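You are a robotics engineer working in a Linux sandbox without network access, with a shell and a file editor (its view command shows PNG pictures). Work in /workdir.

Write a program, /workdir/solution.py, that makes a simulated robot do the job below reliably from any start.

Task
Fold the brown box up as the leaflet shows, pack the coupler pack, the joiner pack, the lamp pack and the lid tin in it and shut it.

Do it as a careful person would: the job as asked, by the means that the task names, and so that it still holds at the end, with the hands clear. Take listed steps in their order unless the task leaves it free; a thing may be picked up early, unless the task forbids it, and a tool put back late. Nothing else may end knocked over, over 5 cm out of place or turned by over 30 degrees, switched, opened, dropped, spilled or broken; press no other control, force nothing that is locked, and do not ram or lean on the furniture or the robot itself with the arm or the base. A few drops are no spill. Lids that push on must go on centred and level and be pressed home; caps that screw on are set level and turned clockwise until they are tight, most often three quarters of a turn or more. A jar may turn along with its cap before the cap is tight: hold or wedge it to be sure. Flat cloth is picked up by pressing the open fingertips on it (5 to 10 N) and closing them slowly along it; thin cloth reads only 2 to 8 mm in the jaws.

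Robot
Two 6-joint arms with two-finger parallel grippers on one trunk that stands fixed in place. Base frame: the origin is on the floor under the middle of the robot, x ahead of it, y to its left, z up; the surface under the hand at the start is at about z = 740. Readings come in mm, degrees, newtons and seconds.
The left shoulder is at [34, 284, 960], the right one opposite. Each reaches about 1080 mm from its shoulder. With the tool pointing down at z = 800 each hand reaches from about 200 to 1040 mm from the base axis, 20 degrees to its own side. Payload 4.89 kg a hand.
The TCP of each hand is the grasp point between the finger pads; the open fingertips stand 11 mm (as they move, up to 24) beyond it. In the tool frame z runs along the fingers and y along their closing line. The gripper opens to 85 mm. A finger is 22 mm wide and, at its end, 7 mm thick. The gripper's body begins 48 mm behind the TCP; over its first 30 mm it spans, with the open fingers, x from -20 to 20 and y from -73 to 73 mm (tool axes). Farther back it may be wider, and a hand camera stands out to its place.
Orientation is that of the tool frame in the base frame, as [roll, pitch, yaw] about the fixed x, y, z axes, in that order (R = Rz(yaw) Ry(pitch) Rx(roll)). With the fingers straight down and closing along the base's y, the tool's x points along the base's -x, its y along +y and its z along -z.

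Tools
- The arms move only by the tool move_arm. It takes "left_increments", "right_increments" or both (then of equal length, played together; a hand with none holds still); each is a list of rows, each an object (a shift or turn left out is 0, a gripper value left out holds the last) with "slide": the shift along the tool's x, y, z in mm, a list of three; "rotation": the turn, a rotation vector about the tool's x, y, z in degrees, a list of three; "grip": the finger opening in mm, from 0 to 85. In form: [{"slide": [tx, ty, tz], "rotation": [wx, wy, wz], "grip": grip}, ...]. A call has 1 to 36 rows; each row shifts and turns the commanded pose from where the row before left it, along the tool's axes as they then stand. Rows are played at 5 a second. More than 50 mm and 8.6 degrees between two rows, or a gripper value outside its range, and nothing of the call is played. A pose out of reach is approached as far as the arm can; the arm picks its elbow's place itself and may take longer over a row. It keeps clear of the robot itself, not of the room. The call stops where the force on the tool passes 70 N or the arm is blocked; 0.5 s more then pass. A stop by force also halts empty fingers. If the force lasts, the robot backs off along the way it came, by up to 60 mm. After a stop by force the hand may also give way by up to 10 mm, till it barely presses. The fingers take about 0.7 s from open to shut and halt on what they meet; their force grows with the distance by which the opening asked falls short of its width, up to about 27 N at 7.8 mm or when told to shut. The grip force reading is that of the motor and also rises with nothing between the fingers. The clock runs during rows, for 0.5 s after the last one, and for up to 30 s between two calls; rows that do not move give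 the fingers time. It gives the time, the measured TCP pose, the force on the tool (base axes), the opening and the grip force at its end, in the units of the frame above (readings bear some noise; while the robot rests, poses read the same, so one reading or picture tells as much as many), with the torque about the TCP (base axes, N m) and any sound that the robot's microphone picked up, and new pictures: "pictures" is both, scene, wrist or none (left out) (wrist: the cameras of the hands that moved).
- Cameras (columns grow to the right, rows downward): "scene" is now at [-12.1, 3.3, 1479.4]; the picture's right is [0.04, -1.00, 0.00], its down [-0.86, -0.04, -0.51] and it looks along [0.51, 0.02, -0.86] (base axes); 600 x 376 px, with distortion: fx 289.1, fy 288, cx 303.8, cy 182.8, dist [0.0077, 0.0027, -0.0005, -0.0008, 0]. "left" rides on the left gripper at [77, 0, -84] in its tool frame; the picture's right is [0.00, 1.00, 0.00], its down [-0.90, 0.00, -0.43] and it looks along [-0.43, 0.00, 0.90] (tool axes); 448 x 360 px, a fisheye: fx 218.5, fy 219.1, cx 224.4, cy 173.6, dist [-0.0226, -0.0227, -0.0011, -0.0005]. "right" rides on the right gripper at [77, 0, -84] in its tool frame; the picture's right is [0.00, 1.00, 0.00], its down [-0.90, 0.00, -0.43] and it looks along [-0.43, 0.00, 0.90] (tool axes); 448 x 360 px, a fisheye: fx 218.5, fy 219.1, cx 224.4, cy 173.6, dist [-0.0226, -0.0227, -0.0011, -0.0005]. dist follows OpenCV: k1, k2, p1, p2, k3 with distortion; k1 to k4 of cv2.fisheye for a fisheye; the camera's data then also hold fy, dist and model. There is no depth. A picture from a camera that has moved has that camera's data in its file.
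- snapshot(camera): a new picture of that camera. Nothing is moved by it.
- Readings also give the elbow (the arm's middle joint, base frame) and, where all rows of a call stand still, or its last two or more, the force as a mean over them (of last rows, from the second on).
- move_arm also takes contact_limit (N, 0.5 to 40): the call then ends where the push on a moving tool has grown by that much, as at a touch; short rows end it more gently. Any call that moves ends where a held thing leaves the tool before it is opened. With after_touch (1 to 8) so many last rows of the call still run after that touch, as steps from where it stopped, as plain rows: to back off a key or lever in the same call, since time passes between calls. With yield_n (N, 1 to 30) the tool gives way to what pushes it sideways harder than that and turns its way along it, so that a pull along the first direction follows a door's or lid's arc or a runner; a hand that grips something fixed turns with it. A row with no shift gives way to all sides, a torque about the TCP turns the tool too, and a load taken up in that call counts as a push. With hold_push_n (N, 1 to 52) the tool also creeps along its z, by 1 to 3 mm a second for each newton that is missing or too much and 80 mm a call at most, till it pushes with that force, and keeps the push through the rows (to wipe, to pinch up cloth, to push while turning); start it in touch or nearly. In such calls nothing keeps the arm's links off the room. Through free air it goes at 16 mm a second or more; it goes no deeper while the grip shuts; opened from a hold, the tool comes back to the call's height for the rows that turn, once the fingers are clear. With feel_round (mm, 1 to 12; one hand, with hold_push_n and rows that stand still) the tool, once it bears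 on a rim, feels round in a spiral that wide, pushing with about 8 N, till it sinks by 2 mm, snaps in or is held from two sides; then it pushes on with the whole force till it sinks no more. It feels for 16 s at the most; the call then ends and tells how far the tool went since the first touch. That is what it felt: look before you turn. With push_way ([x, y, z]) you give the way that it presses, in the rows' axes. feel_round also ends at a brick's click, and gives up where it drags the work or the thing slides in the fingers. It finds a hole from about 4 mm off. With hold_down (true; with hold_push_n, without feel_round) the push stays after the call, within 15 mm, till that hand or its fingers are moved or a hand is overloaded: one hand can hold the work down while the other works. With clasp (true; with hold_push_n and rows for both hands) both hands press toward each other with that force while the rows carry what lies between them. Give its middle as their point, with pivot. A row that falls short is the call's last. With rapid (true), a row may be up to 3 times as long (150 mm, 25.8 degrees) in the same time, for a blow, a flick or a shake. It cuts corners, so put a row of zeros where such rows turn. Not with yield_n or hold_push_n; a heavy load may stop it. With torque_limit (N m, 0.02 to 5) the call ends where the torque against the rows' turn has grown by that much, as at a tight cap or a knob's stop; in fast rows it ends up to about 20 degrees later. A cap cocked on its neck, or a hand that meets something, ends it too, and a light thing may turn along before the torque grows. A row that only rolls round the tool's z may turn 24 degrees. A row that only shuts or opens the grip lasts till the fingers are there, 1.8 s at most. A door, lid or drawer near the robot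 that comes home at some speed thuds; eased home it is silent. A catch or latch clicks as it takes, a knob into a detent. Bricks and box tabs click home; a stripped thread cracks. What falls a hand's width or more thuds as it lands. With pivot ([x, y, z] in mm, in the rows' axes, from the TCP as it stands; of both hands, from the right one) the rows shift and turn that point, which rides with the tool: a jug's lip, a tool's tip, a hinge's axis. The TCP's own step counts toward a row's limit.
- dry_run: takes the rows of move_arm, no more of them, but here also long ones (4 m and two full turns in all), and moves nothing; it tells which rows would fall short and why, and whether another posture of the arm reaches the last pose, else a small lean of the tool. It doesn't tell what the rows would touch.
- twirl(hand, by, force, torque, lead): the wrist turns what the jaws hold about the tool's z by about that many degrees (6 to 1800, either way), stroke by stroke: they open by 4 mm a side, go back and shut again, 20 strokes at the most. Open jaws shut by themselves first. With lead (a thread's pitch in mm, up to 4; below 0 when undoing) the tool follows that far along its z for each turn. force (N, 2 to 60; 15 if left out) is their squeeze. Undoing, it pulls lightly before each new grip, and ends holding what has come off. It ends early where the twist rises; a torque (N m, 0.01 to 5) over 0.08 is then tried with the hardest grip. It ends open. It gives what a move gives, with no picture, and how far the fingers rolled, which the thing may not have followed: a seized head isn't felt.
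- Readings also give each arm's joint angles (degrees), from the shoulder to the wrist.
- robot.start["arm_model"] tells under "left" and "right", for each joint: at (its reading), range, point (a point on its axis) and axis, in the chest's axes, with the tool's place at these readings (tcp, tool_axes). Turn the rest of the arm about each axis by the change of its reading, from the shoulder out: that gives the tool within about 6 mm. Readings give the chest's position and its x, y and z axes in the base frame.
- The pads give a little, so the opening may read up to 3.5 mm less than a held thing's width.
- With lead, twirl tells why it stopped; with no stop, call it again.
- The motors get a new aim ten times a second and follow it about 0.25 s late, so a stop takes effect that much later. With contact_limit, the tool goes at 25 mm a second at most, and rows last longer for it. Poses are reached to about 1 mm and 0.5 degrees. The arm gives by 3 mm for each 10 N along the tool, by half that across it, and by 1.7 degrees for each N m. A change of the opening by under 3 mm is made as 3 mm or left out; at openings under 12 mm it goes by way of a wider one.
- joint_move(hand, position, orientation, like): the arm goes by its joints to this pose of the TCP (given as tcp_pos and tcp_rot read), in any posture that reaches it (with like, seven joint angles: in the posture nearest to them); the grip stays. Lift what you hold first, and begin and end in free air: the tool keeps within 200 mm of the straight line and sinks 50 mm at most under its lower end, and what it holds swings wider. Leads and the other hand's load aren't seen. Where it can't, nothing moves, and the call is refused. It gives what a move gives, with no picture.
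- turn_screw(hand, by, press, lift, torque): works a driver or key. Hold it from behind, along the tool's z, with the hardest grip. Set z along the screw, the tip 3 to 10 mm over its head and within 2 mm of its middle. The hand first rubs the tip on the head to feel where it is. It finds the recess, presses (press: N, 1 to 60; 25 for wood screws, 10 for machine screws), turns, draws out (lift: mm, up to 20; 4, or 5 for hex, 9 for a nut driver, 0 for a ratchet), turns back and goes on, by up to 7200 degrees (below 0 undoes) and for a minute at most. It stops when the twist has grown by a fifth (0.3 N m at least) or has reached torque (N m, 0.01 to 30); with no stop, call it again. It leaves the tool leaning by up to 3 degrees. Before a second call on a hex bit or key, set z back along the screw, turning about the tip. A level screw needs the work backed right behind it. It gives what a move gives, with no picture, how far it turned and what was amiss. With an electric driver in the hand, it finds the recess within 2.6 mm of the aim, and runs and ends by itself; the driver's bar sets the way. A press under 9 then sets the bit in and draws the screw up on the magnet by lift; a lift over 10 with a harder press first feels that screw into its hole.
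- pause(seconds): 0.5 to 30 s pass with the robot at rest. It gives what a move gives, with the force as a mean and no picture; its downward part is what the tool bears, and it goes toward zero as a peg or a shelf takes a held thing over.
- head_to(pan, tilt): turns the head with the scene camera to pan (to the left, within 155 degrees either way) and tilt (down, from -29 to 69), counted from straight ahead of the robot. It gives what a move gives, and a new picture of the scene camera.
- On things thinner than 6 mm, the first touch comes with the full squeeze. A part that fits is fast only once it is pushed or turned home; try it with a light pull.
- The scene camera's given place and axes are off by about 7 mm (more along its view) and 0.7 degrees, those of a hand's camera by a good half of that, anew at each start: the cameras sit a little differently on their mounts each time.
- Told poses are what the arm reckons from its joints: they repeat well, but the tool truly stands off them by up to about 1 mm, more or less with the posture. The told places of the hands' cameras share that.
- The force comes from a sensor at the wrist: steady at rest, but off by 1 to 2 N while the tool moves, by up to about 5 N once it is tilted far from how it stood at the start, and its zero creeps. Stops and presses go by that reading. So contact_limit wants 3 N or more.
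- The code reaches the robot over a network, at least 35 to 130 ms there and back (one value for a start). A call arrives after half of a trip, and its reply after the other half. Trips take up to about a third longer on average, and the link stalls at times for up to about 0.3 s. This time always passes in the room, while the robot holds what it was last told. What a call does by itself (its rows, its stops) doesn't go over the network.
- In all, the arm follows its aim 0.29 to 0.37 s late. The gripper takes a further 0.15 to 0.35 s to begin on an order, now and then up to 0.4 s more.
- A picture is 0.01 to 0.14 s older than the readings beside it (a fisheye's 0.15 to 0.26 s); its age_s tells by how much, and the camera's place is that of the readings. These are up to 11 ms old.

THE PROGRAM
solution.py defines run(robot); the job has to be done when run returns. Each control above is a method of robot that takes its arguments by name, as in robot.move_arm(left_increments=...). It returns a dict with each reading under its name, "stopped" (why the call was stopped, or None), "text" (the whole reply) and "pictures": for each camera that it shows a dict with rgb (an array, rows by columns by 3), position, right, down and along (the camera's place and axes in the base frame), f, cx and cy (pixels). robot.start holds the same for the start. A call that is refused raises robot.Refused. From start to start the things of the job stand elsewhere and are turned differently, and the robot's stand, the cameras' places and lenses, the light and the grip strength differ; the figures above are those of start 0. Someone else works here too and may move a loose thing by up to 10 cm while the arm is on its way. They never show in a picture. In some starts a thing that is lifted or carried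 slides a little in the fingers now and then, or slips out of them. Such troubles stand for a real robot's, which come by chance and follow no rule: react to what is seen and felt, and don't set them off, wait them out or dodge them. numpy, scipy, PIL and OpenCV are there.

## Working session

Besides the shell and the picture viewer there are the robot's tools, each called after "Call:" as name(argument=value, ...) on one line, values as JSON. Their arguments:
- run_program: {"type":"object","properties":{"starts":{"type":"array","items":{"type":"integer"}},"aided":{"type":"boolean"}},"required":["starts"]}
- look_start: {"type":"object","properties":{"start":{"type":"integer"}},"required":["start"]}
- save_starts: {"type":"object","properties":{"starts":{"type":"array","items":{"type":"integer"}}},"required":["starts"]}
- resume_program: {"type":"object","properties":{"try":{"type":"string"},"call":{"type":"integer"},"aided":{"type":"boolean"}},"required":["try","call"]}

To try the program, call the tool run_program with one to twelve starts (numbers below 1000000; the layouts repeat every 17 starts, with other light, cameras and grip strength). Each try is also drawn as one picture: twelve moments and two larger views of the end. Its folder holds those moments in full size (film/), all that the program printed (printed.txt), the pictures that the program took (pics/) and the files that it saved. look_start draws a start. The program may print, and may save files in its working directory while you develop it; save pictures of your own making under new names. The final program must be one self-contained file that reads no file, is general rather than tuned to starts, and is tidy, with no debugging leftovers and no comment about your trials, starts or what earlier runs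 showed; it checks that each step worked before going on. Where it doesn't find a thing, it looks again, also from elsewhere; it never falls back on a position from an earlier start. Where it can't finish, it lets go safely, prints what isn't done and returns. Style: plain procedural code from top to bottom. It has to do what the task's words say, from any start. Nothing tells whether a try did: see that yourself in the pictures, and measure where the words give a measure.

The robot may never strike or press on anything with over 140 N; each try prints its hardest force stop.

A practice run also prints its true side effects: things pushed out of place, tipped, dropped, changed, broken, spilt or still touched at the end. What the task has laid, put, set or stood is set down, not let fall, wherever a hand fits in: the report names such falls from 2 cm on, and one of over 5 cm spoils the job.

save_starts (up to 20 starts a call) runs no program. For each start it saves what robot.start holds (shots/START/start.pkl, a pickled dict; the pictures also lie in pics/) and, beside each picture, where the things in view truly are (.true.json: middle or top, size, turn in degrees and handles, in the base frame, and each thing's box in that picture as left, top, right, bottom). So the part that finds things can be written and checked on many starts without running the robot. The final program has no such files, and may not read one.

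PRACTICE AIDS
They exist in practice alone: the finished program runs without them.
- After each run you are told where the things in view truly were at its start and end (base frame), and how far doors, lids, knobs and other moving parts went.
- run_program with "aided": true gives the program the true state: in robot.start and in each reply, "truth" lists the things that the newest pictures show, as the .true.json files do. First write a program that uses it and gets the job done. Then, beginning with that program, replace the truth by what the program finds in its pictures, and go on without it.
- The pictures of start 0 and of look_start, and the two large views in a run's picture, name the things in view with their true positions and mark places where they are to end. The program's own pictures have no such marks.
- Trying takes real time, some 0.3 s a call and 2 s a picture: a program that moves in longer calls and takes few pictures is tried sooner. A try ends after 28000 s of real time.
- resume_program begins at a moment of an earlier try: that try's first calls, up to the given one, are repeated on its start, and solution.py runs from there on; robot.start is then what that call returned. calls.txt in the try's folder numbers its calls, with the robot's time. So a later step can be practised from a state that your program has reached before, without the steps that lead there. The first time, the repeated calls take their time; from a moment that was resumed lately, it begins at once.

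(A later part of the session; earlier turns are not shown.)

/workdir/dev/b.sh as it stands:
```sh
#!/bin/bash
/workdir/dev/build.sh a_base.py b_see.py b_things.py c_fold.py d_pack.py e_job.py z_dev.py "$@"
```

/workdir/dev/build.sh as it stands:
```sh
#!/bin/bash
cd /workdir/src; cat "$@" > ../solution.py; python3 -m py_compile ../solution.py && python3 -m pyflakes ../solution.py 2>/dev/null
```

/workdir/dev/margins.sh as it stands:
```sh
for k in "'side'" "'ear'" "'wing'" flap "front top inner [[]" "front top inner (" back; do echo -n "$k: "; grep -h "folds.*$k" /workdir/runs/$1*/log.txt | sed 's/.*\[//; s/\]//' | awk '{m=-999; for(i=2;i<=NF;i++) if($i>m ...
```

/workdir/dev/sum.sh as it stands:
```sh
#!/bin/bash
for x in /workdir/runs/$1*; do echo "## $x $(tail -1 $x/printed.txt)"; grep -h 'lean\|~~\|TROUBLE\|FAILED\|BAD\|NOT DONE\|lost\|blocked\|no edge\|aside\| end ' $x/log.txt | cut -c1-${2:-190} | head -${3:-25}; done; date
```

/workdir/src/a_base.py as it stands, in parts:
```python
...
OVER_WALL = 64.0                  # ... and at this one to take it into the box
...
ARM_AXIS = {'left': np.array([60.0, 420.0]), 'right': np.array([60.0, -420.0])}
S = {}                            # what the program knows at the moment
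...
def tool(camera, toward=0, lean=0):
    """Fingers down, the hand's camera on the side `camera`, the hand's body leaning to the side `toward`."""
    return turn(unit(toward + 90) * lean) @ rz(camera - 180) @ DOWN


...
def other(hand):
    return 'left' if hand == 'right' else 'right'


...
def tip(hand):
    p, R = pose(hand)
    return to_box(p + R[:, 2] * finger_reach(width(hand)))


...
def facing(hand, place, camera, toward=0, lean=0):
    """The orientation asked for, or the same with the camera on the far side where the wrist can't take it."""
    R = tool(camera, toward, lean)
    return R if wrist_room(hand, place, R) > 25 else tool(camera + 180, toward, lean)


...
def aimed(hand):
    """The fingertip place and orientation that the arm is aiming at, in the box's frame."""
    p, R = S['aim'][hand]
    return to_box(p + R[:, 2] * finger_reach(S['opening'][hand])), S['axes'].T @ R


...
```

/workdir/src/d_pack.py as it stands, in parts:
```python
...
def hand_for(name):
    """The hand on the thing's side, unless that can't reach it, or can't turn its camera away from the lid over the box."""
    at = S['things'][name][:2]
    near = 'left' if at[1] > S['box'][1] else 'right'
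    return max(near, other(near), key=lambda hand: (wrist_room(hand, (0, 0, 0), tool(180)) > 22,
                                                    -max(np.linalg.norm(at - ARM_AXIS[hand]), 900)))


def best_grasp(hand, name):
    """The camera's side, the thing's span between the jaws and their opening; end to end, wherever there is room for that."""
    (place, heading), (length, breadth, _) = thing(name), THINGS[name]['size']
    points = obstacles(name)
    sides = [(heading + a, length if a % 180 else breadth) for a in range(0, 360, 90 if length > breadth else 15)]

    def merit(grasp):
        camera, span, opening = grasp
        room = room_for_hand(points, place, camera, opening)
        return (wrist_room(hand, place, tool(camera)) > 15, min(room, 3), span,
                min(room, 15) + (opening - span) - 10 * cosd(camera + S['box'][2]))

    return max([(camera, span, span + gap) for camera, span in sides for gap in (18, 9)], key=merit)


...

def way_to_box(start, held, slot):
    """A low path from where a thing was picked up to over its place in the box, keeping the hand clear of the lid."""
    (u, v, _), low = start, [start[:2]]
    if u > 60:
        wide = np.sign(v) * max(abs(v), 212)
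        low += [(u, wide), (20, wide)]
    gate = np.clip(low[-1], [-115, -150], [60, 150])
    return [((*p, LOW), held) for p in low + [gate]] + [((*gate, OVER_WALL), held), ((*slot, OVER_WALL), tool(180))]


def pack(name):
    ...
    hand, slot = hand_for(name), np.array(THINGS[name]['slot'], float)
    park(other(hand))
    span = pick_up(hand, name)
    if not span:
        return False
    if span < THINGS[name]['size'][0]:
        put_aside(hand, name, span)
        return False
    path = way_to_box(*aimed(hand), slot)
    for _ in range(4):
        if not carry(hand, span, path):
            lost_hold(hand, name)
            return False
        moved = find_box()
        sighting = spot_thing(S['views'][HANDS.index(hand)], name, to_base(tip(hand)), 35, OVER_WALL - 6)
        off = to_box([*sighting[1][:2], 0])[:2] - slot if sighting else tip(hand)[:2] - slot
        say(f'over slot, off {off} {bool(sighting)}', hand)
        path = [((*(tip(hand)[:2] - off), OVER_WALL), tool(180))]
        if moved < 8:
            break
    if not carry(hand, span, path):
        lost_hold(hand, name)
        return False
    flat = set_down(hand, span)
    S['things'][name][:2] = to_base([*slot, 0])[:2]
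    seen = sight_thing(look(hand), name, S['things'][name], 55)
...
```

Call:
run_program(starts=[18,27,28,31,32], aided=true)

```text
start 18: the program ran to its end; ended at 703 s after 418 calls; force stops 0; side effects: none; picture: runs/059_start18/film.png
truly, at the start (base frame, mm): brown box middle [463.0, -20.0, 741.0], turned 118.0 degrees; coupler pack middle [286.0, 218.0, 749.0], turned 138.0 degrees; brown box inside top [462.0, -20.0, 743.0], turned 118.0 degrees; joiner pack middle [288.0, 105.0, 749.0], turned -80.0 degrees; lamp pack middle [556.0, -216.0, 749.0], turned -88.0 degrees; lid tin middle [251.0, -219.0, 749.0], turned -34.0 degrees; brown box left side middle [518.0, -120.0, 741.0], turned to 0.0 degrees (shut 90.0, open 0.0); brown box left back ear middle [446.0, -158.0, 741.0], turned to 0.0 degrees (shut 90.0, open 0.0); brown box left front ear middle [592.0, -80.0, 741.0], turned to -0.0 degrees (shut 90.0, open 0.0); brown box right front ear middle [483.0, 121.0, 741.0], turned to -0.0 degrees (shut 90.0, open 0.0); brown box left lid wing middle [371.0, -187.0, 741.0], turned to 0.0 degrees (shut 90.0, open 0.0); brown box inner wall middle [580.0, 44.0, 741.0], turned to 0.0 degrees (shut 90.0, open 0.0); brown box wall top middle [558.0, 32.0, 741.0], turned to -0.0 degrees (shut 90.0, open 0.0); brown box right side middle [409.0, 81.0, 741.0], turned to 0.0 degrees (shut 90.0, open 0.0); brown box front wall middle [535.0, 19.0, 741.0], turned to -0.0 degrees (shut 90.0, open 0.0); folded red t-shirt middle [340.0, -437.0, 771.0], turned 1.0 degrees
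truly, at the end (base frame, mm): brown box middle [474.0, -18.0, 741.0], turned 117.0 degrees; coupler pack middle [467.0, -61.0, 752.0], turned -64.0 degrees; brown box inside top [473.0, -19.0, 743.0], turned 117.0 degrees; joiner pack middle [288.0, 105.0, 749.0], turned -80.0 degrees; lamp pack middle [556.0, -216.0, 749.0], turned -88.0 degrees; lid tin middle [251.0, -219.0, 749.0], turned -34.0 degrees; brown box lid flap middle [332.0, -89.0, 863.0], turned to 79.0 degrees (shut 90.0, open 0.0); brown box left lid wing middle [404.0, -149.0, 824.0], turned to 95.5 degrees (shut 90.0, open 0.0); brown box lid middle [358.0, -77.0, 810.0], turned to 2.2 degrees (shut 90.0, open 0.0); folded red t-shirt middle [340.0, -437.0, 771.0], turned 1.0 degrees; folded red t-shirt middle [347.0, -428.0, 750.0], turned -1.0 degrees; brown box right lid wing middle [328.0, 4.0, 824.0], turned to 94.6 degrees (shut 90.0, open 0.0); brown box left back ear middle [454.0, -103.0, 765.0], turned to 88.9 degrees (shut 90.0, open 0.0); brown box left side middle [516.0, -101.0, 764.0], turned to 88.5 degrees (shut 90.0, open 0.0); brown box back wall middle [407.0, -52.0, 757.0], turned to 42.6 degrees (shut 90.0, open 0.0); brown box right back ear middle [394.0, 16.0, 765.0], turned to 88.1 degrees (shut 90.0, open 0.0)
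truly, parts that move: brown box left side turns from 90 (shut) to 0 (open) degrees: 0 at the start, 0 to 135.9 on the way, 88.5 at the end; brown box left back ear turns from 90 (shut) to 0 (open) degrees: 0 at the start, -3.1 to 155.9 on the way, 88.9 at the end; brown box left front ear turns from 90 (shut) to 0 (open) degrees: -0 at the start, -3.1 to 155.4 on the way, 89.6 at the end; brown box right front ear turns from 90 (shut) to 0 (open) degrees: -0 at the start, -2.8 to 153.3 on the way, 89.6 at the end; brown box left lid wing turns from 90 (shut) to 0 (open) degrees: 0 at the start, 0 to 166.8 on the way, 95.5 at the end; brown box inner wall turns from 90 (shut) to 0 (open) degrees: 0 at the start, 0 to 142.8 on the way, 101.8 at the end; brown box wall top turns from 90 (shut) to 0 (open) degrees: -0 at the start, -0 to 79.3 on the way, 77.1 at the end; brown box right side turns from 90 (shut) to 0 (open) degrees: 0 at the start, 0 to 135.8 on the way, 88.5 at the end
Trouble while trying to pack the things: the left hand could not reach its place
Trouble while trying to pack the things: the left hand could not reach its place
Trouble while trying to pack the things: the left hand could not reach its place
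Not done: pack the things; shut the lid

start 27: the program ran to its end; ended at 889 s after 537 calls; force stops 0; side effects: none; picture: runs/059_start27/film.png
truly, at the start (base frame, mm): brown box middle [409.0, 80.0, 741.0], turned -76.0 degrees; coupler pack middle [311.0, 306.0, 749.0], turned -118.0 degrees; brown box inside top [411.0, 80.0, 743.0], turned -76.0 degrees; joiner pack middle [524.0, 302.0, 749.0], turned 81.0 degrees; lamp pack middle [505.0, -134.0, 749.0], turned 114.0 degrees; lid tin middle [371.0, -184.0, 749.0], turned 79.0 degrees; brown box right lid wing middle [590.0, 17.0, 741.0], turned to 0.0 degrees (shut 90.0, open 0.0); brown box right back ear middle [515.0, -12.0, 741.0], turned to 0.0 degrees (shut 90.0, open 0.0); brown box right side middle [436.0, -31.0, 741.0], turned to 0.0 degrees (shut 90.0, open 0.0); brown box lid middle [563.0, 117.0, 741.0], turned to -0.0 degrees (shut 90.0, open 0.0); brown box back wall middle [489.0, 99.0, 741.0], turned to -0.0 degrees (shut 90.0, open 0.0); brown box lid flap middle [633.0, 134.0, 741.0], turned to 0.0 degrees (shut 90.0, open 0.0); brown box left lid wing middle [542.0, 218.0, 741.0], turned to 0.0 degrees (shut 90.0, open 0.0); box leaflet middle [880.0, 99.0, 873.0], turned -103.0 degrees; brown box right front ear middle [354.0, -51.0, 741.0], turned to -0.0 degrees (shut 90.0, open 0.0); brown box left back ear middle [462.0, 210.0, 741.0], turned to 0.0 degrees (shut 90.0, open 0.0)
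truly, at the end (base frame, mm): folded red t-shirt middle [390.0, -387.0, 771.0], turned 1.0 degrees; brown box right side middle [434.0, -8.0, 764.0], turned to 89.6 degrees (shut 90.0, open 0.0); brown box left side middle [389.0, 169.0, 764.0], turned to 89.6 degrees (shut 90.0, open 0.0); folded red t-shirt middle [397.0, -378.0, 750.0], turned -1.0 degrees; brown box wall top middle [357.0, 67.0, 787.0], turned to 79.2 degrees (shut 90.0, open 0.0); brown box lid flap middle [365.0, 69.0, 767.0], turned to 86.2 degrees (shut 90.0, open 0.0); brown box lid middle [418.0, 82.0, 786.0], turned to 93.4 degrees (shut 90.0, open 0.0); brown box inner wall middle [361.0, 68.0, 766.0], turned to 99.7 degrees (shut 90.0, open 0.0); brown box front wall middle [354.0, 66.0, 764.0], turned to 89.5 degrees (shut 90.0, open 0.0); brown box back wall middle [470.0, 95.0, 764.0], turned to 87.2 degrees (shut 90.0, open 0.0)
truly, parts that move: brown box right lid wing turns from 90 (shut) to 0 (open) degrees: 0 at the start, 0 to 164.9 on the way, 94 at the end; brown box right back ear turns from 90 (shut) to 0 (open) degrees: 0 at the start, -2.4 to 153.7 on the way, 87.4 at the end; brown box right side turns from 90 (shut) to 0 (open) degrees: 0 at the start, 0 to 135.6 on the way, 89.6 at the end; brown box lid turns from 90 (shut) to 0 (open) degrees: -0 at the start, -0.2 to 94.5 on the way, 93.4 at the end; brown box back wall turns from 90 (shut) to 0 (open) degrees: -0 at the start, -0.2 to 90.6 on the way, 87.2 at the end; brown box lid flap turns from 90 (shut) to 0 (open) degrees: 0 at the start, -0.1 to 136.7 on the way, 86.2 at the end; brown box left lid wing turns from 90 (shut) to 0 (open) degrees: 0 at the start, 0 to 165.1 on the way, 94.4 at the end; brown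 box right front ear turns from 90 (shut) to 0 (open) degrees: -0 at the start, -2.4 to 151.5 on the way, 89.6 at the end
The box is folded, packed and shut.

start 28: the program ran to its end; ended at 894 s after 515 calls; force stops 0; side effects: none; picture: runs/059_start28/film.png
truly, at the start (base frame, mm): brown box middle [487.0, 105.0, 741.0], turned -85.0 degrees; coupler pack middle [344.0, 282.0, 749.0], turned -179.0 degrees; brown box inside top [489.0, 105.0, 743.0], turned -85.0 degrees; joiner pack middle [515.0, 348.0, 749.0], turned -18.0 degrees; lamp pack middle [560.0, -124.0, 749.0], turned 54.0 degrees; lid tin middle [336.0, -112.0, 749.0], turned -114.0 degrees; brown box right back ear middle [579.0, -1.0, 741.0], turned to 0.0 degrees (shut 90.0, open 0.0); brown box right side middle [498.0, -9.0, 741.0], turned to 0.0 degrees (shut 90.0, open 0.0); brown box right lid wing middle [657.0, 17.0, 741.0], turned to 0.0 degrees (shut 90.0, open 0.0); brown box right front ear middle [414.0, -17.0, 741.0], turned to -0.0 degrees (shut 90.0, open 0.0); brown box back wall middle [569.0, 112.0, 741.0], turned to -0.0 degrees (shut 90.0, open 0.0); brown box lid middle [645.0, 120.0, 741.0], turned to -0.0 degrees (shut 90.0, open 0.0); brown box front wall middle [406.0, 97.0, 741.0], turned to -0.0 degrees (shut 90.0, open 0.0); brown box left back ear middle [558.0, 226.0, 741.0], turned to 0.0 degrees (shut 90.0, open 0.0); brown box left lid wing middle [638.0, 223.0, 741.0], turned to 0.0 degrees (shut 90.0, open 0.0); brown box wall top middle [380.0, 95.0, 741.0], turned to -0.0 degrees (shut 90.0, open 0.0)
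truly, at the end (base frame, mm): folded red t-shirt middle [390.0, -337.0, 771.0], turned 1.0 degrees; brown box left side middle [487.0, 198.0, 764.0], turned to 89.6 degrees (shut 90.0, open 0.0); brown box right side middle [500.0, 15.0, 764.0], turned to 89.6 degrees (shut 90.0, open 0.0); folded red t-shirt middle [397.0, -328.0, 750.0], turned -1.0 degrees; brown box wall top middle [437.0, 102.0, 787.0], turned to 76.6 degrees (shut 90.0, open 0.0); brown box lid middle [500.0, 107.0, 786.0], turned to 93.6 degrees (shut 90.0, open 0.0); brown box lid flap middle [446.0, 103.0, 767.0], turned to 86.1 degrees (shut 90.0, open 0.0); brown box inner wall middle [441.0, 102.0, 766.0], turned to 102.2 degrees (shut 90.0, open 0.0); brown box front wall middle [434.0, 102.0, 764.0], turned to 89.5 degrees (shut 90.0, open 0.0); brown box back wall middle [553.0, 111.0, 764.0], turned to 87.3 degrees (shut 90.0, open 0.0)
truly, parts that move: brown box right back ear turns from 90 (shut) to 0 (open) degrees: 0 at the start, -2.9 to 155.2 on the way, 89.4 at the end; brown box right side turns from 90 (shut) to 0 (open) degrees: 0 at the start, 0 to 135.8 on the way, 89.6 at the end; brown box right lid wing turns from 90 (shut) to 0 (open) degrees: 0 at the start, 0 to 165.6 on the way, 94.6 at the end; brown box right front ear turns from 90 (shut) to 0 (open) degrees: -0 at the start, -2.9 to 155.8 on the way, 89.6 at the end; brown box back wall turns from 90 (shut) to 0 (open) degrees: -0 at the start, -0.2 to 90.6 on the way, 87.3 at the end; brown box lid turns from 90 (shut) to 0 (open) degrees: -0 at the start, -0.2 to 94.3 on the way, 93.6 at the end; brown box front wall turns from 90 (shut) to 0 (open) degrees: -0 at the start, -0.3 to 90.6 on the way, 89.5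 at the end; brown box left back ear turns from 90 (shut) to 0 (open) degrees: 0 at the start, -3.9 to 154.2 on the way, 89.5 at the end
The box is folded, packed and shut.

start 31: the program ran to its end; ended at 879 s after 510 calls; force stops 0; side effects: none; picture: runs/059_start31/film.png
truly, at the start (base frame, mm): brown box middle [404.0, 4.0, 741.0], turned -86.0 degrees; coupler pack middle [299.0, 172.0, 749.0], turned 169.0 degrees; brown box inside top [406.0, 4.0, 743.0], turned -86.0 degrees; joiner pack middle [428.0, 241.0, 749.0], turned -81.0 degrees; lamp pack middle [524.0, -182.0, 749.0], turned 54.0 degrees; lid tin middle [389.0, -203.0, 749.0], turned -171.0 degrees; brown box right lid wing middle [571.0, -89.0, 741.0], turned to 0.0 degrees (shut 90.0, open 0.0); brown box right back ear middle [492.0, -105.0, 741.0], turned to 0.0 degrees (shut 90.0, open 0.0); box leaflet middle [781.0, 12.0, 873.0], turned -86.0 degrees; brown box left lid wing middle [558.0, 117.0, 741.0], turned to 0.0 degrees (shut 90.0, open 0.0); brown box left back ear middle [478.0, 122.0, 741.0], turned to 0.0 degrees (shut 90.0, open 0.0); brown box lid flap middle [634.0, 18.0, 741.0], turned to 0.0 degrees (shut 90.0, open 0.0); brown box lid middle [562.0, 14.0, 741.0], turned to -0.0 degrees (shut 90.0, open 0.0); brown box right side middle [411.0, -110.0, 741.0], turned to 0.0 degrees (shut 90.0, open 0.0); brown box back wall middle [486.0, 9.0, 741.0], turned to -0.0 degrees (shut 90.0, open 0.0); brown box left side middle [397.0, 117.0, 741.0], turned to 0.0 degrees (shut 90.0, open 0.0)
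truly, at the end (base frame, mm): folded red t-shirt middle [340.0, -437.0, 771.0], turned 1.0 degrees; folded red t-shirt middle [347.0, -428.0, 750.0], turned -1.0 degrees; brown box right side middle [411.0, -89.0, 764.0], turned to 89.7 degrees (shut 90.0, open 0.0); brown box right lid wing middle [415.0, -83.0, 770.0], turned to 94.3 degrees (shut 90.0, open 0.0); brown box left side middle [400.0, 94.0, 764.0], turned to 89.7 degrees (shut 90.0, open 0.0); brown box left lid wing middle [405.0, 88.0, 770.0], turned to 94.9 degrees (shut 90.0, open 0.0); brown box wall top middle [349.0, -1.0, 787.0], turned to 78.5 degrees (shut 90.0, open 0.0); brown box lid middle [412.0, 3.0, 786.0], turned to 93.0 degrees (shut 90.0, open 0.0); brown box lid flap middle [358.0, -1.0, 768.0], turned to 86.5 degrees (shut 90.0, open 0.0); brown box inner wall middle [353.0, -1.0, 766.0], turned to 100.4 degrees (shut 90.0, open 0.0); brown box front wall middle [346.0, -1.0, 764.0], turned to 89.5 degrees (shut 90.0, open 0.0); brown box back wall middle [465.0, 6.0, 764.0], turned to 87.2 degrees (shut 90.0, open 0.0)
truly, parts that move: brown box right lid wing turns from 90 (shut) to 0 (open) degrees: 0 at the start, 0 to 165.2 on the way, 94.3 at the end; brown box right back ear turns from 90 (shut) to 0 (open) degrees: 0 at the start, -4.4 to 153.7 on the way, 89.4 at the end; brown box left lid wing turns from 90 (shut) to 0 (open) degrees: 0 at the start, 0 to 165.9 on the way, 94.9 at the end; brown box left back ear turns from 90 (shut) to 0 (open) degrees: 0 at the start, -3.9 to 155.4 on the way, 89.5 at the end; brown box lid flap turns from 90 (shut) to 0 (open) degrees: 0 at the start, 0 to 135.9 on the way, 86.5 at the end; brown box lid turns from 90 (shut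) to 0 (open) degrees: -0 at the start, -0.2 to 94.8 on the way, 93 at the end; brown box right side turns from 90 (shut) to 0 (open) degrees: 0 at the start, 0 to 136.6 on the way, 89.7 at the end; brown box back wall turns from 90 (shut) to 0 (open) degrees: -0 at the start, -0.2 to 90.6 on the way, 87.2 at the end
The box is folded, packed and shut.

start 32: the program ran to its end; ended at 864 s after 512 calls; force stops 0; side effects: none; picture: runs/059_start32/film.png
truly, at the start (base frame, mm): brown box middle [380.0, 3.0, 741.0], turned -99.0 degrees; coupler pack middle [372.0, 231.0, 749.0], turned 14.0 degrees; brown box inside top [382.0, 2.0, 743.0], turned -99.0 degrees; joiner pack middle [485.0, 195.0, 749.0], turned 112.0 degrees; lamp pack middle [540.0, -239.0, 749.0], turned 21.0 degrees; lid tin middle [282.0, -216.0, 749.0], turned -144.0 degrees; brown box right lid wing middle [522.0, -126.0, 741.0], turned to 0.0 degrees (shut 90.0, open 0.0); brown box left back ear middle [479.0, 102.0, 741.0], turned to 0.0 degrees (shut 90.0, open 0.0); brown box left lid wing middle [556.0, 78.0, 741.0], turned to 0.0 degrees (shut 90.0, open 0.0); brown box right back ear middle [442.0, -123.0, 741.0], turned to 0.0 degrees (shut 90.0, open 0.0); brown box lid flap middle [608.0, -35.0, 741.0], turned to 0.0 degrees (shut 90.0, open 0.0); brown box left side middle [399.0, 115.0, 741.0], turned to 0.0 degrees (shut 90.0, open 0.0); brown box lid middle [537.0, -23.0, 741.0], turned to -0.0 degrees (shut 90.0, open 0.0); brown box right side middle [362.0, -110.0, 741.0], turned to 0.0 degrees (shut 90.0, open 0.0); brown box back wall middle [461.0, -11.0, 741.0], turned to -0.0 degrees (shut 90.0, open 0.0); box leaflet middle [824.0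, 11.0, 873.0], turned -81.0 degrees
truly, at the end (base frame, mm): brown box inside top [389.0, 2.0, 743.0], turned -100.0 degrees; folded red t-shirt middle [340.0, -437.0, 771.0], turned 1.0 degrees; folded red t-shirt middle [347.0, -428.0, 750.0], turned -1.0 degrees; brown box left side middle [403.0, 93.0, 764.0], turned to 89.7 degrees (shut 90.0, open 0.0); brown box right side middle [371.0, -88.0, 764.0], turned to 89.7 degrees (shut 90.0, open 0.0); brown box wall top middle [332.0, 12.0, 787.0], turned to 79.8 degrees (shut 90.0, open 0.0); brown box lid middle [394.0, 1.0, 785.0], turned to 93.9 degrees (shut 90.0, open 0.0); brown box back wall middle [446.0, -8.0, 764.0], turned to 87.3 degrees (shut 90.0, open 0.0); brown box lid flap middle [340.0, 11.0, 766.0], turned to 85.7 degrees (shut 90.0, open 0.0); brown box inner wall middle [336.0, 11.0, 766.0], turned to 99.2 degrees (shut 90.0, open 0.0); brown box front wall middle [329.0, 13.0, 764.0], turned to 89.4 degrees (shut 90.0, open 0.0)
truly, parts that move: brown box right lid wing turns from 90 (shut) to 0 (open) degrees: 0 at the start, 0 to 166 on the way, 94.9 at the end; brown box left back ear turns from 90 (shut) to 0 (open) degrees: 0 at the start, -3.9 to 155.2 on the way, 88.5 at the end; brown box left lid wing turns from 90 (shut) to 0 (open) degrees: 0 at the start, 0 to 166.6 on the way, 95.3 at the end; brown box right back ear turns from 90 (shut) to 0 (open) degrees: 0 at the start, -2.7 to 154.4 on the way, 89.4 at the end; brown box lid flap turns from 90 (shut) to 0 (open) degrees: 0 at the start, -0.1 to 134.1 on the way, 85.7 at the end; brown box left side turns from 90 (shut) to 0 (open) degrees: 0 at the start, 0 to 136.3 on the way, 89.7 at the end; brown box lid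 turns from 90 (shut) to 0 (open) degrees: -0 at the start, -0.2 to 95.2 on the way, 93.9 at the end; brown box right side turns from 90 (shut) to 0 (open) degrees: 0 at the start, 0 to 135.7 on the way, 89.7 at the end
The box is folded, packed and shut.
```

```bash
cd /workdir && dev/sum.sh 059; bash dev/margins.sh 059; grep -n -A40 '=== pack' runs/059_start18/log.txt | cut -c1-250 | head -70
```

```text
## /workdir/runs/059_start18 Not done: pack the things; shut the lid
   ~~ ['left hand out of reach, approached as far as the arm can: row 21 (row 21: the arm would meet the other arm; short by 3.0 mm and 2.0 degrees)']
   ~~ ['left hand out of reach, approached as far as the arm can: row 1 (row 1: the arm would meet the other arm; short by 3.0 mm and 2.0 degrees)']
   ~~ ['left hand out of reach, approached as far as the arm can: row 1 (row 1: the arm would meet the other arm; short by 3.0 mm and 2.0 degrees)']
TROUBLE the left hand could not reach its place
     FAILED BW=43 LBE=89 LLW=96 LS=88 lid=2 flap=79 RBE=88 RLW=95 [ 1.2  1.1 -0.3]
   ~~ ['left hand out of reach, approached as far as the arm can: row 1 (row 1: the arm would meet the other arm; short by 3.0 mm and 2.0 degrees)']
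   ~~ ['left hand out of reach, approached as far as the arm can: row 1 (row 1: the arm would meet the other arm; short by 3.0 mm and 2.0 degrees)']
   ~~ ['left hand out of reach, approached as far as the arm can: row 1 (row 1: the arm would meet the other arm; short by 3.0 mm and 2.0 degrees)']
TROUBLE the left hand could not reach its place
     FAILED BW=43 LBE=89 LLW=96 LS=88 lid=2 flap=79 RBE=88 RLW=95 [ 1.2  1.1 -0.3]
   ~~ ['left hand out of reach, approached as far as the arm can: row 1 (row 1: the arm would meet the other arm; short by 3.0 mm and 2.0 degrees)']
   ~~ ['left hand out of reach, approached as far as the arm can: row 1 (row 1: the arm would meet the other arm; short by 3.0 mm and 2.0 degrees)']
   ~~ ['left hand out of reach, approached as far as the arm can: row 1 (row 1: the arm would meet the other arm; short by 3.0 mm and 2.0 degrees)']
TROUBLE the left hand could not reach its place
     FAILED BW=43 LBE=89 LLW=96 LS=88 lid=2 flap=79 RBE=88 RLW=95 [ 1.2  1.1 -0.3]
NOT DONE pack the things
     end BW=43 LBE=89 LLW=96 LS=88 lid=2 flap=79 RBE=88 RLW=95 [ 1.2  1.1 -0.3]
## /workdir/runs/059_start27 The box is folded, packed and shut.
    lean left [12.1 -9.3] gap 328
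    find d31 0.77 moved [-0.3 -0.4  0. ] err [-3.2  0.9 -0.4] BAD IW=99 LBE=88 LS=89 flap=81 RBE=87 RS=89
    aside joiner pack [161.8 188.8   3.9] [139.8 200.3   0. ]
    find d34 0.79 moved [-0.1 -0.2  0.4] err [-2.8  1.  -0.1] BAD IW=99 LBE=88 LS=89 flap=81 RBE=87 RS=89
    find d38 0.90 moved [-0.1  0.2  0.5] err [-2.6  1.5 -0.1] BAD LBE=88 LLW=94 LS=89 flap=81 RBE=87 RLW=94 RS=89 WT=80
    lean left [ 4.5 -2. ] gap 605
     end BW=87 FW=90 IW=100 LBE=89 LLW=94 LS=90 lid=93 flap=86 RLW=94 RS=90 WT=79 [0.9 1.6 0.2]
## /workdir/runs/059_start28 The box is folded, packed and shut.
    lean right [-21.  -15.9] gap 284
    lean right [-4.7 -3.6] gap 278
    lean right [-8.9 -6.8] gap 283
    lean right [-12.1  -9.2] gap 287
    lean right [-6.9 -5.3] gap 277
    lean right [-12.   -9.1] gap 286
    lean right [-15.4 -11.7] gap 275
    lean right [-14.1  -8.4] gap 333
     end BW=87 FW=90 IW=102 LS=90 lid=94 flap=86 RBE=89 RLW=95 RS=90 WT=77 [ 0.8 -1.4 -0. ]
## /workdir/runs/059_start31 The box is folded, packed and shut.
    find d12 0.72 moved [-1.3 -0.5 -0. ] err [-2.7 -0.1  0.1] BAD 
    find d31 0.69 moved [-2.4 -0.7 -0.2] err [-3.  -0.4 -0. ] BAD IW=100 LBE=88 LS=89 flap=80 RBE=88 RS=89
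     end BW=87 FW=90 IW=100 LLW=95 LS=90 lid=93 flap=86 RBE=89 RLW=94 RS=90 WT=78 [-0.1  1.3 -0.6]
## /workdir/runs/059_start32 The box is folded, packed and shut.
    find d22 0.83 moved [ 5.6 -0.2  0.7] err [ 0.6 -0.5  1.4] BAD FW=38 IW=84 LBE=88 LFE=88 LS=82 RBE=88 RFE=88 RS=81
     end BW=87 FW=89 IW=99 LLW=95 LS=90 lid=94 flap=86 RBE=89 RLW=95 RS=90 WT=80 [ 0.9 -0.4  0. ]
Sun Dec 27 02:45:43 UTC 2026
'side': 37 38 35 38 34 39 36 33 32 38 31 41 34 32 48 34 41 35 28 43 34 41 38 32 36 
'ear': 15 12 15 13 11 11 15 12 13 11 15 12 10 11 8 11 10 13 15 11 
'wing': 21 18 20 16 18 20 19 15 17 18 
flap: 23 25 36 30 25 
front top inner [[]: 17 16 23 17 25 
front top inner (: 34 38 48 43 36 
back: -34 -35 -42 -40 27 27 -31 -34 16 15 -35 -31 19 19 -37 -35 16 18 
133:[649] === pack the things 
134-    coupler pack d39 [  61.8 -295.9] -68 err [-1.3 -0.5] 1 z9
135-[661] down | l [  61.2 -295.3    5.5] F[-0.8 -0.3  0.6] w79 
136-[664] gripped 62 | l [  61.3 -295.4    5.9] F[ 0.5 -1.   5.4] w62 
137-    find d40 0.74 moved [-0.9 -1.4  0.2] err [ 1.2  1.1 -0.3]  BW=43 FW=90 IW=102 LBE=89 LLW=96 LS=88 lid=2 flap=79 RBE=88 WT=77
138-[678] over slot, off [0.8 0.9] True | l [26.  34.3 65.9] F[-0.6 -0.4 -0.6] w62 
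139-[683] set down | l [24.7 34.4  9. ] F[-0.9 -0.3  0.4] w62 STOP stopped in row 17 (left hand): the force on the tool changed by as much as was asked; the commanded pose now l
140-    coupler pack d41 [27.7 35.4] 90 err [3.4 1.2] 1 z12
141-   ~~ ['left hand out of reach, approached as far as the arm can: row 21 (row 21: the arm would meet the other arm; short by 3.0 mm and 2.0 degrees)']
142-   ~~ ['left hand out of reach, approached as far as the arm can: row 1 (row 1: the arm would meet the other arm; short by 3.0 mm and 2.0 degrees)']
143-   ~~ ['left hand out of reach, approached as far as the arm can: row 1 (row 1: the arm would meet the other arm; short by 3.0 mm and 2.0 degrees)']
144-TROUBLE the left hand could not reach its place
145-     FAILED BW=43 LBE=89 LLW=96 LS=88 lid=2 flap=79 RBE=88 RLW=95 [ 1.2  1.1 -0.3]
146:[696] === pack the things 
147-   ~~ ['left hand out of reach, approached as far as the arm can: row 1 (row 1: the arm would meet the other arm; short by 3.0 mm and 2.0 degrees)']
148-   ~~ ['left hand out of reach, approached as far as the arm can: row 1 (row 1: the arm would meet the other arm; short by 3.0 mm and 2.0 degrees)']
149-   ~~ ['left hand out of reach, approached as far as the arm can: row 1 (row 1: the arm would meet the other arm; short by 3.0 mm and 2.0 degrees)']
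150-TROUBLE the left hand could not reach its place
151-     FAILED BW=43 LBE=89 LLW=96 LS=88 lid=2 flap=79 RBE=88 RLW=95 [ 1.2  1.1 -0.3]
152:[700] === pack the things 
153-   ~~ ['left hand out of reach, approached as far as the arm can: row 1 (row 1: the arm would meet the other arm; short by 3.0 mm and 2.0 degrees)']
154-   ~~ ['left hand out of reach, approached as far as the arm can: row 1 (row 1: the arm would meet the other arm; short by 3.0 mm and 2.0 degrees)']
155-   ~~ ['left hand out of reach, approached as far as the arm can: row 1 (row 1: the arm would meet the other arm; short by 3.0 mm and 2.0 degrees)']
156-TROUBLE the left hand could not reach its place
157-     FAILED BW=43 LBE=89 LLW=96 LS=88 lid=2 flap=79 RBE=88 RLW=95 [ 1.2  1.1 -0.3]
158-NOT DONE pack the things
159-     end BW=43 LBE=89 LLW=96 LS=88 lid=2 flap=79 RBE=88 RLW=95 [ 1.2  1.1 -0.3]
```

```bash
cd /workdir && python3 - <<'EOF'
s=open('src/d_pack.py').read()
old=s[s.index('    """The hand on the thing\'s side, unless'):s.index("def best_grasp")]
new='''    """The hand on the thing's side of the box, unless the thing is out of its reach."""
    at = S['things'][name][:2]
    near = 'left' if at[1] > S['box'][1] else 'right'
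    return min(near, other(near), key=lambda hand: max(np.linalg.norm(at - ARM_AXIS[hand]), 900))


'''
s=s.replace(old,new)
s=s.replace("def way_to_box(start, held, slot):","def way_to_box(start, held, slot, R):")
s=s.replace("((*slot, OVER_WALL), tool(180))]","((*slot, OVER_WALL), R)]")
s=s.replace("    path = way_to_box(*aimed(hand), slot)\n","    R = facing(hand, (*slot, 0), 180)\n    path = way_to_box(*aimed(hand), slot, R)\n")
s=s.replace("path = [((*(tip(hand)[:2] - off), OVER_WALL), tool(180))]","path = [((*(tip(hand)[:2] - off), OVER_WALL), R)]")
open('src/d_pack.py','w').write(s)
EOF
dev/b.sh; grep -n 'tool(180)' src/d_pack.py
```

```text
203:    travel(hand, (77, 0, 175), tool(180), 85, 40)
```

Call:
run_program(starts=[18,35,52], aided=true)

```text
start 18: the program ran to its end; ended at 870 s after 523 calls; force stops 0; side effects: tee pile was pushed out of place; picture: runs/060_start18/film.png
truly, at the start (base frame, mm): brown box middle [463.0, -20.0, 741.0], turned 118.0 degrees; coupler pack middle [286.0, 218.0, 749.0], turned 138.0 degrees; brown box inside top [462.0, -20.0, 743.0], turned 118.0 degrees; joiner pack middle [288.0, 105.0, 749.0], turned -80.0 degrees; lamp pack middle [556.0, -216.0, 749.0], turned -88.0 degrees; lid tin middle [251.0, -219.0, 749.0], turned -34.0 degrees; brown box left side middle [518.0, -120.0, 741.0], turned to 0.0 degrees (shut 90.0, open 0.0); brown box left back ear middle [446.0, -158.0, 741.0], turned to 0.0 degrees (shut 90.0, open 0.0); brown box left front ear middle [592.0, -80.0, 741.0], turned to -0.0 degrees (shut 90.0, open 0.0); brown box right front ear middle [483.0, 121.0, 741.0], turned to -0.0 degrees (shut 90.0, open 0.0); brown box left lid wing middle [371.0, -187.0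, 741.0], turned to 0.0 degrees (shut 90.0, open 0.0); brown box inner wall middle [580.0, 44.0, 741.0], turned to 0.0 degrees (shut 90.0, open 0.0); brown box wall top middle [558.0, 32.0, 741.0], turned to -0.0 degrees (shut 90.0, open 0.0); brown box right side middle [409.0, 81.0, 741.0], turned to 0.0 degrees (shut 90.0, open 0.0); brown box front wall middle [535.0, 19.0, 741.0], turned to -0.0 degrees (shut 90.0, open 0.0); folded red t-shirt middle [340.0, -437.0, 771.0], turned 1.0 degrees
truly, at the end (base frame, mm): brown box middle [476.0, -20.0, 741.0], turned 118.0 degrees; coupler pack middle [470.0, -62.0, 752.0], turned -62.0 degrees; brown box inside top [475.0, -21.0, 743.0], turned 118.0 degrees; joiner pack middle [513.0, -40.0, 752.0], turned 118.0 degrees; lamp pack middle [474.0, 23.0, 752.0], turned -60.0 degrees; lid tin middle [433.0, 4.0, 752.0], turned -5.0 degrees; brown box lid flap middle [339.0, -94.0, 865.0], turned to 78.7 degrees (shut 90.0, open 0.0); brown box lid middle [362.0, -81.0, 811.0], turned to 5.7 degrees (shut 90.0, open 0.0); brown box wall top middle [525.0, 7.0, 787.0], turned to 77.6 degrees (shut 90.0, open 0.0); brown box left lid wing middle [411.0, -152.0, 824.0], turned to 94.8 degrees (shut 90.0, open 0.0); brown box inner wall middle [522.0, 5.0, 766.0], turned to 101.3 degrees (shut 90.0, open 0.0); brown box front wall middle [528.0, 8.0, 764.0], turned to 89.5 degrees (shut 90.0, open 0.0); brown box right lid wing middle [330.0, -1.0, 824.0], turned to 94.2 degrees (shut 90.0, open 0.0); brown box left front ear middle [555.0, -49.0, 765.0], turned to 89.6 degrees (shut 90.0, open 0.0); brown box left side middle [520.0, -101.0, 764.0], turned to 88.6 degrees (shut 90.0, open 0.0); brown box right side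 middle [432.0, 61.0, 764.0], turned to 88.6 degrees (shut 90.0, open 0.0)
truly, parts that move: brown box left side turns from 90 (shut) to 0 (open) degrees: 0 at the start, 0 to 135.9 on the way, 88.6 at the end; brown box left back ear turns from 90 (shut) to 0 (open) degrees: 0 at the start, -3 to 155.1 on the way, 88.6 at the end; brown box left front ear turns from 90 (shut) to 0 (open) degrees: -0 at the start, -3.1 to 152.6 on the way, 89.6 at the end; brown box right front ear turns from 90 (shut) to 0 (open) degrees: -0 at the start, -2 to 151.8 on the way, 89.6 at the end; brown box left lid wing turns from 90 (shut) to 0 (open) degrees: 0 at the start, 0 to 165.7 on the way, 94.8 at the end; brown box inner wall turns from 90 (shut) to 0 (open) degrees: 0 at the start, 0 to 143.6 on the way, 101.3 at the end; brown box wall top turns from 90 (shut) to 0 (open) degrees: -0 at the start, -0 to 80.1 on the way, 77.6 at the end; brown box right side turns from 90 (shut) to 0 (open) degrees: 0 at the start, 0 to 135.3 on the way, 88.6 at the end
Trouble while trying to shut the lid: the right arm could not follow its path
Trouble while trying to shut the lid: the right arm could not follow its path
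Trouble while trying to shut the lid: the right arm could not follow its path
Not done: shut the lid

start 35: the program ran to its end; ended at 892 s after 516 calls; force stops 0; side effects: tee pile was pushed out of place; picture: runs/060_start35/film.png
truly, at the start (base frame, mm): brown box middle [463.0, -20.0, 741.0], turned 118.0 degrees; coupler pack middle [286.0, 218.0, 749.0], turned 138.0 degrees; brown box inside top [462.0, -20.0, 743.0], turned 118.0 degrees; joiner pack middle [288.0, 105.0, 749.0], turned -80.0 degrees; lamp pack middle [556.0, -216.0, 749.0], turned -88.0 degrees; lid tin middle [251.0, -219.0, 749.0], turned -34.0 degrees; box leaflet middle [784.0, 63.0, 873.0], turned -92.0 degrees; brown box inner wall middle [580.0, 44.0, 741.0], turned to 0.0 degrees (shut 90.0, open 0.0); brown box right front ear middle [483.0, 121.0, 741.0], turned to -0.0 degrees (shut 90.0, open 0.0); brown box wall top middle [558.0, 32.0, 741.0], turned to -0.0 degrees (shut 90.0, open 0.0); brown box left back ear middle [446.0, -158.0, 741.0], turned to 0.0 degrees (shut 90.0, open 0.0); folded red t-shirt middle [340.0, -437.0, 771.0], turned 1.0 degrees; brown box front wall middle [535.0, 19.0, 741.0], turned to -0.0 degrees (shut 90.0, open 0.0); brown box left side middle [518.0, -120.0, 741.0], turned to 0.0 degrees (shut 90.0, open 0.0); brown box left lid wing middle [371.0, -187.0, 741.0], turned to 0.0 degrees (shut 90.0, open 0.0); folded red t-shirt middle [347.0, -428.0, 750.0], turned -1.0 degrees
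truly, at the end (base frame, mm): brown box middle [476.0, -21.0, 741.0], turned 118.0 degrees; coupler pack middle [466.0, -66.0, 752.0], turned -62.0 degrees; brown box inside top [475.0, -21.0, 743.0], turned 118.0 degrees; joiner pack middle [515.0, -40.0, 752.0], turned 119.0 degrees; lamp pack middle [473.0, 23.0, 752.0], turned -61.0 degrees; lid tin middle [434.0, 2.0, 752.0], turned -6.0 degrees; brown box lid flap middle [339.0, -95.0, 865.0], turned to 79.4 degrees (shut 90.0, open 0.0); brown box wall top middle [526.0, 6.0, 787.0], turned to 77.2 degrees (shut 90.0, open 0.0); brown box lid middle [362.0, -83.0, 811.0], turned to 5.9 degrees (shut 90.0, open 0.0); brown box left lid wing middle [412.0, -153.0, 824.0], turned to 96.2 degrees (shut 90.0, open 0.0); brown box inner wall middle [522.0, 4.0, 766.0], turned to 101.7 degrees (shut 90.0, open 0.0); brown box front wall middle [528.0, 8.0, 764.0], turned to 89.5 degrees (shut 90.0, open 0.0); brown box right lid wing middle [330.0, -2.0, 824.0], turned to 94.6 degrees (shut 90.0, open 0.0); brown box left front ear middle [556.0, -50.0, 765.0], turned to 89.6 degrees (shut 90.0, open 0.0); brown box right side middle [432.0, 60.0, 764.0], turned to 88.6 degrees (shut 90.0, open 0.0); brown box left side middle [520.0, -102.0, 764.0], turned to 88.6 degrees (shut 90.0, open 0.0)
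truly, parts that move: brown box inner wall turns from 90 (shut) to 0 (open) degrees: 0 at the start, 0 to 145.8 on the way, 101.7 at the end; brown box right front ear turns from 90 (shut) to 0 (open) degrees: -0 at the start, -2.2 to 152.8 on the way, 89.6 at the end; brown box wall top turns from 90 (shut) to 0 (open) degrees: -0 at the start, -0 to 84.3 on the way, 77.2 at the end; brown box left back ear turns from 90 (shut) to 0 (open) degrees: 0 at the start, -5.1 to 155.6 on the way, 88.6 at the end; brown box front wall turns from 90 (shut) to 0 (open) degrees: -0 at the start, -0.1 to 90.6 on the way, 89.5 at the end; brown box left side turns from 90 (shut) to 0 (open) degrees: 0 at the start, 0 to 136.9 on the way, 88.6 at the end; brown box left lid wing turns from 90 (shut) to 0 (open) degrees: 0 at the start, 0 to 168.1 on the way, 96.2 at the end; brown box lid turns from 90 (shut) to 0 (open) degrees: -0 at the start, -0.1 to 19.8 on the way, 5.9 at the end
Trouble while trying to shut the lid: the right arm could not follow its path
Trouble while trying to shut the lid: the right arm could not follow its path
Trouble while trying to shut the lid: the right arm could not follow its path
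Not done: shut the lid

start 52: the program ran to its end; ended at 875 s after 526 calls; force stops 0; side effects: tee pile was pushed out of place; picture: runs/060_start52/film.png
truly, at the start (base frame, mm): brown box middle [463.0, -20.0, 741.0], turned 118.0 degrees; coupler pack middle [286.0, 218.0, 749.0], turned 138.0 degrees; brown box inside top [462.0, -20.0, 743.0], turned 118.0 degrees; joiner pack middle [288.0, 105.0, 749.0], turned -80.0 degrees; lamp pack middle [556.0, -216.0, 749.0], turned -88.0 degrees; lid tin middle [251.0, -219.0, 749.0], turned -34.0 degrees; brown box left front ear middle [592.0, -80.0, 741.0], turned to -0.0 degrees (shut 90.0, open 0.0); brown box left side middle [518.0, -120.0, 741.0], turned to 0.0 degrees (shut 90.0, open 0.0); brown box left back ear middle [446.0, -158.0, 741.0], turned to 0.0 degrees (shut 90.0, open 0.0); box leaflet middle [784.0, 63.0, 873.0], turned -92.0 degrees; red t-shirt middle [734.0, -550.0, 743.0], its own corners (two of the hem, then the upper outer ends) [[474.0, -368.0, 742.0], [474.0, -732.0, 745.0], [861.0, -824.0, 745.0], [861.0, -276.0, 743.0]], the middle of its top edge [958.0, -550.0, 742.0], 100% lying open; door lever middle [1022.0, 511.0, 1021.0], turned to -0.0 degrees (shut 0.0, open 40.0); brown box left lid wing middle [371.0, -187.0, 741.0], turned to 0.0 degrees (shut 90.0, open 0.0); brown box front wall middle [535.0, 19.0, 741.0], turned to -0.0 degrees (shut 90.0, open 0.0); brown box wall top middle [558.0, 32.0, 741.0], turned to -0.0 degrees (shut 90.0, open 0.0); brown box inner wall middle [580.0, 44.0, 741.0], turned to 0.0 degrees (shut 90.0, open 0.0)
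truly, at the end (base frame, mm): brown box middle [475.0, -20.0, 741.0], turned 118.0 degrees; coupler pack middle [470.0, -62.0, 752.0], turned -62.0 degrees; brown box inside top [474.0, -20.0, 743.0], turned 118.0 degrees; joiner pack middle [514.0, -39.0, 752.0], turned 119.0 degrees; lamp pack middle [474.0, 24.0, 752.0], turned -62.0 degrees; lid tin middle [431.0, 3.0, 752.0], turned -6.0 degrees; brown box lid flap middle [336.0, -95.0, 863.0], turned to 79.6 degrees (shut 90.0, open 0.0); brown box wall top middle [525.0, 7.0, 787.0], turned to 76.7 degrees (shut 90.0, open 0.0); brown box lid middle [360.0, -82.0, 810.0], turned to 2.4 degrees (shut 90.0, open 0.0); brown box left lid wing middle [410.0, -152.0, 824.0], turned to 94.8 degrees (shut 90.0, open 0.0); brown box inner wall middle [521.0, 5.0, 766.0], turned to 102.2 degrees (shut 90.0, open 0.0); brown box front wall middle [527.0, 9.0, 764.0], turned to 89.5 degrees (shut 90.0, open 0.0); brown box right lid wing middle [328.0, -2.0, 824.0], turned to 94.7 degrees (shut 90.0, open 0.0); brown box left front ear middle [555.0, -49.0, 765.0], turned to 89.6 degrees (shut 90.0, open 0.0); brown box right side middle [432.0, 61.0, 764.0], turned to 88.5 degrees (shut 90.0, open 0.0); brown box left side middle [519.0, -101.0, 764.0], turned to 88.5 degrees (shut 90.0, open 0.0)
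truly, parts that move: brown box left front ear turns from 90 (shut) to 0 (open) degrees: -0 at the start, -2.9 to 153 on the way, 89.6 at the end; brown box left side turns from 90 (shut) to 0 (open) degrees: 0 at the start, 0 to 135.8 on the way, 88.5 at the end; brown box left back ear turns from 90 (shut) to 0 (open) degrees: 0 at the start, -2.9 to 154 on the way, 87.8 at the end; door lever turns from 0 (shut) to 40 (open) degrees: -0 at the start, -0 to -0 on the way, -0 at the end; brown box left lid wing turns from 90 (shut) to 0 (open) degrees: 0 at the start, 0 to 165.8 on the way, 94.8 at the end; brown box front wall turns from 90 (shut) to 0 (open) degrees: -0 at the start, -0.1 to 90.6 on the way, 89.5 at the end; brown box wall top turns from 90 (shut) to 0 (open) degrees: -0 at the start, -0 to 79.4 on the way, 76.7 at the end; brown box inner wall turns from 90 (shut) to 0 (open) degrees: 0 at the start, 0 to 144.6 on the way, 102.2 at the end
Trouble while trying to shut the lid: the right arm could not follow its path
Trouble while trying to shut the lid: the right arm could not follow its path
Trouble while trying to shut the lid: the right arm could not follow its path
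Not done: shut the lid
```

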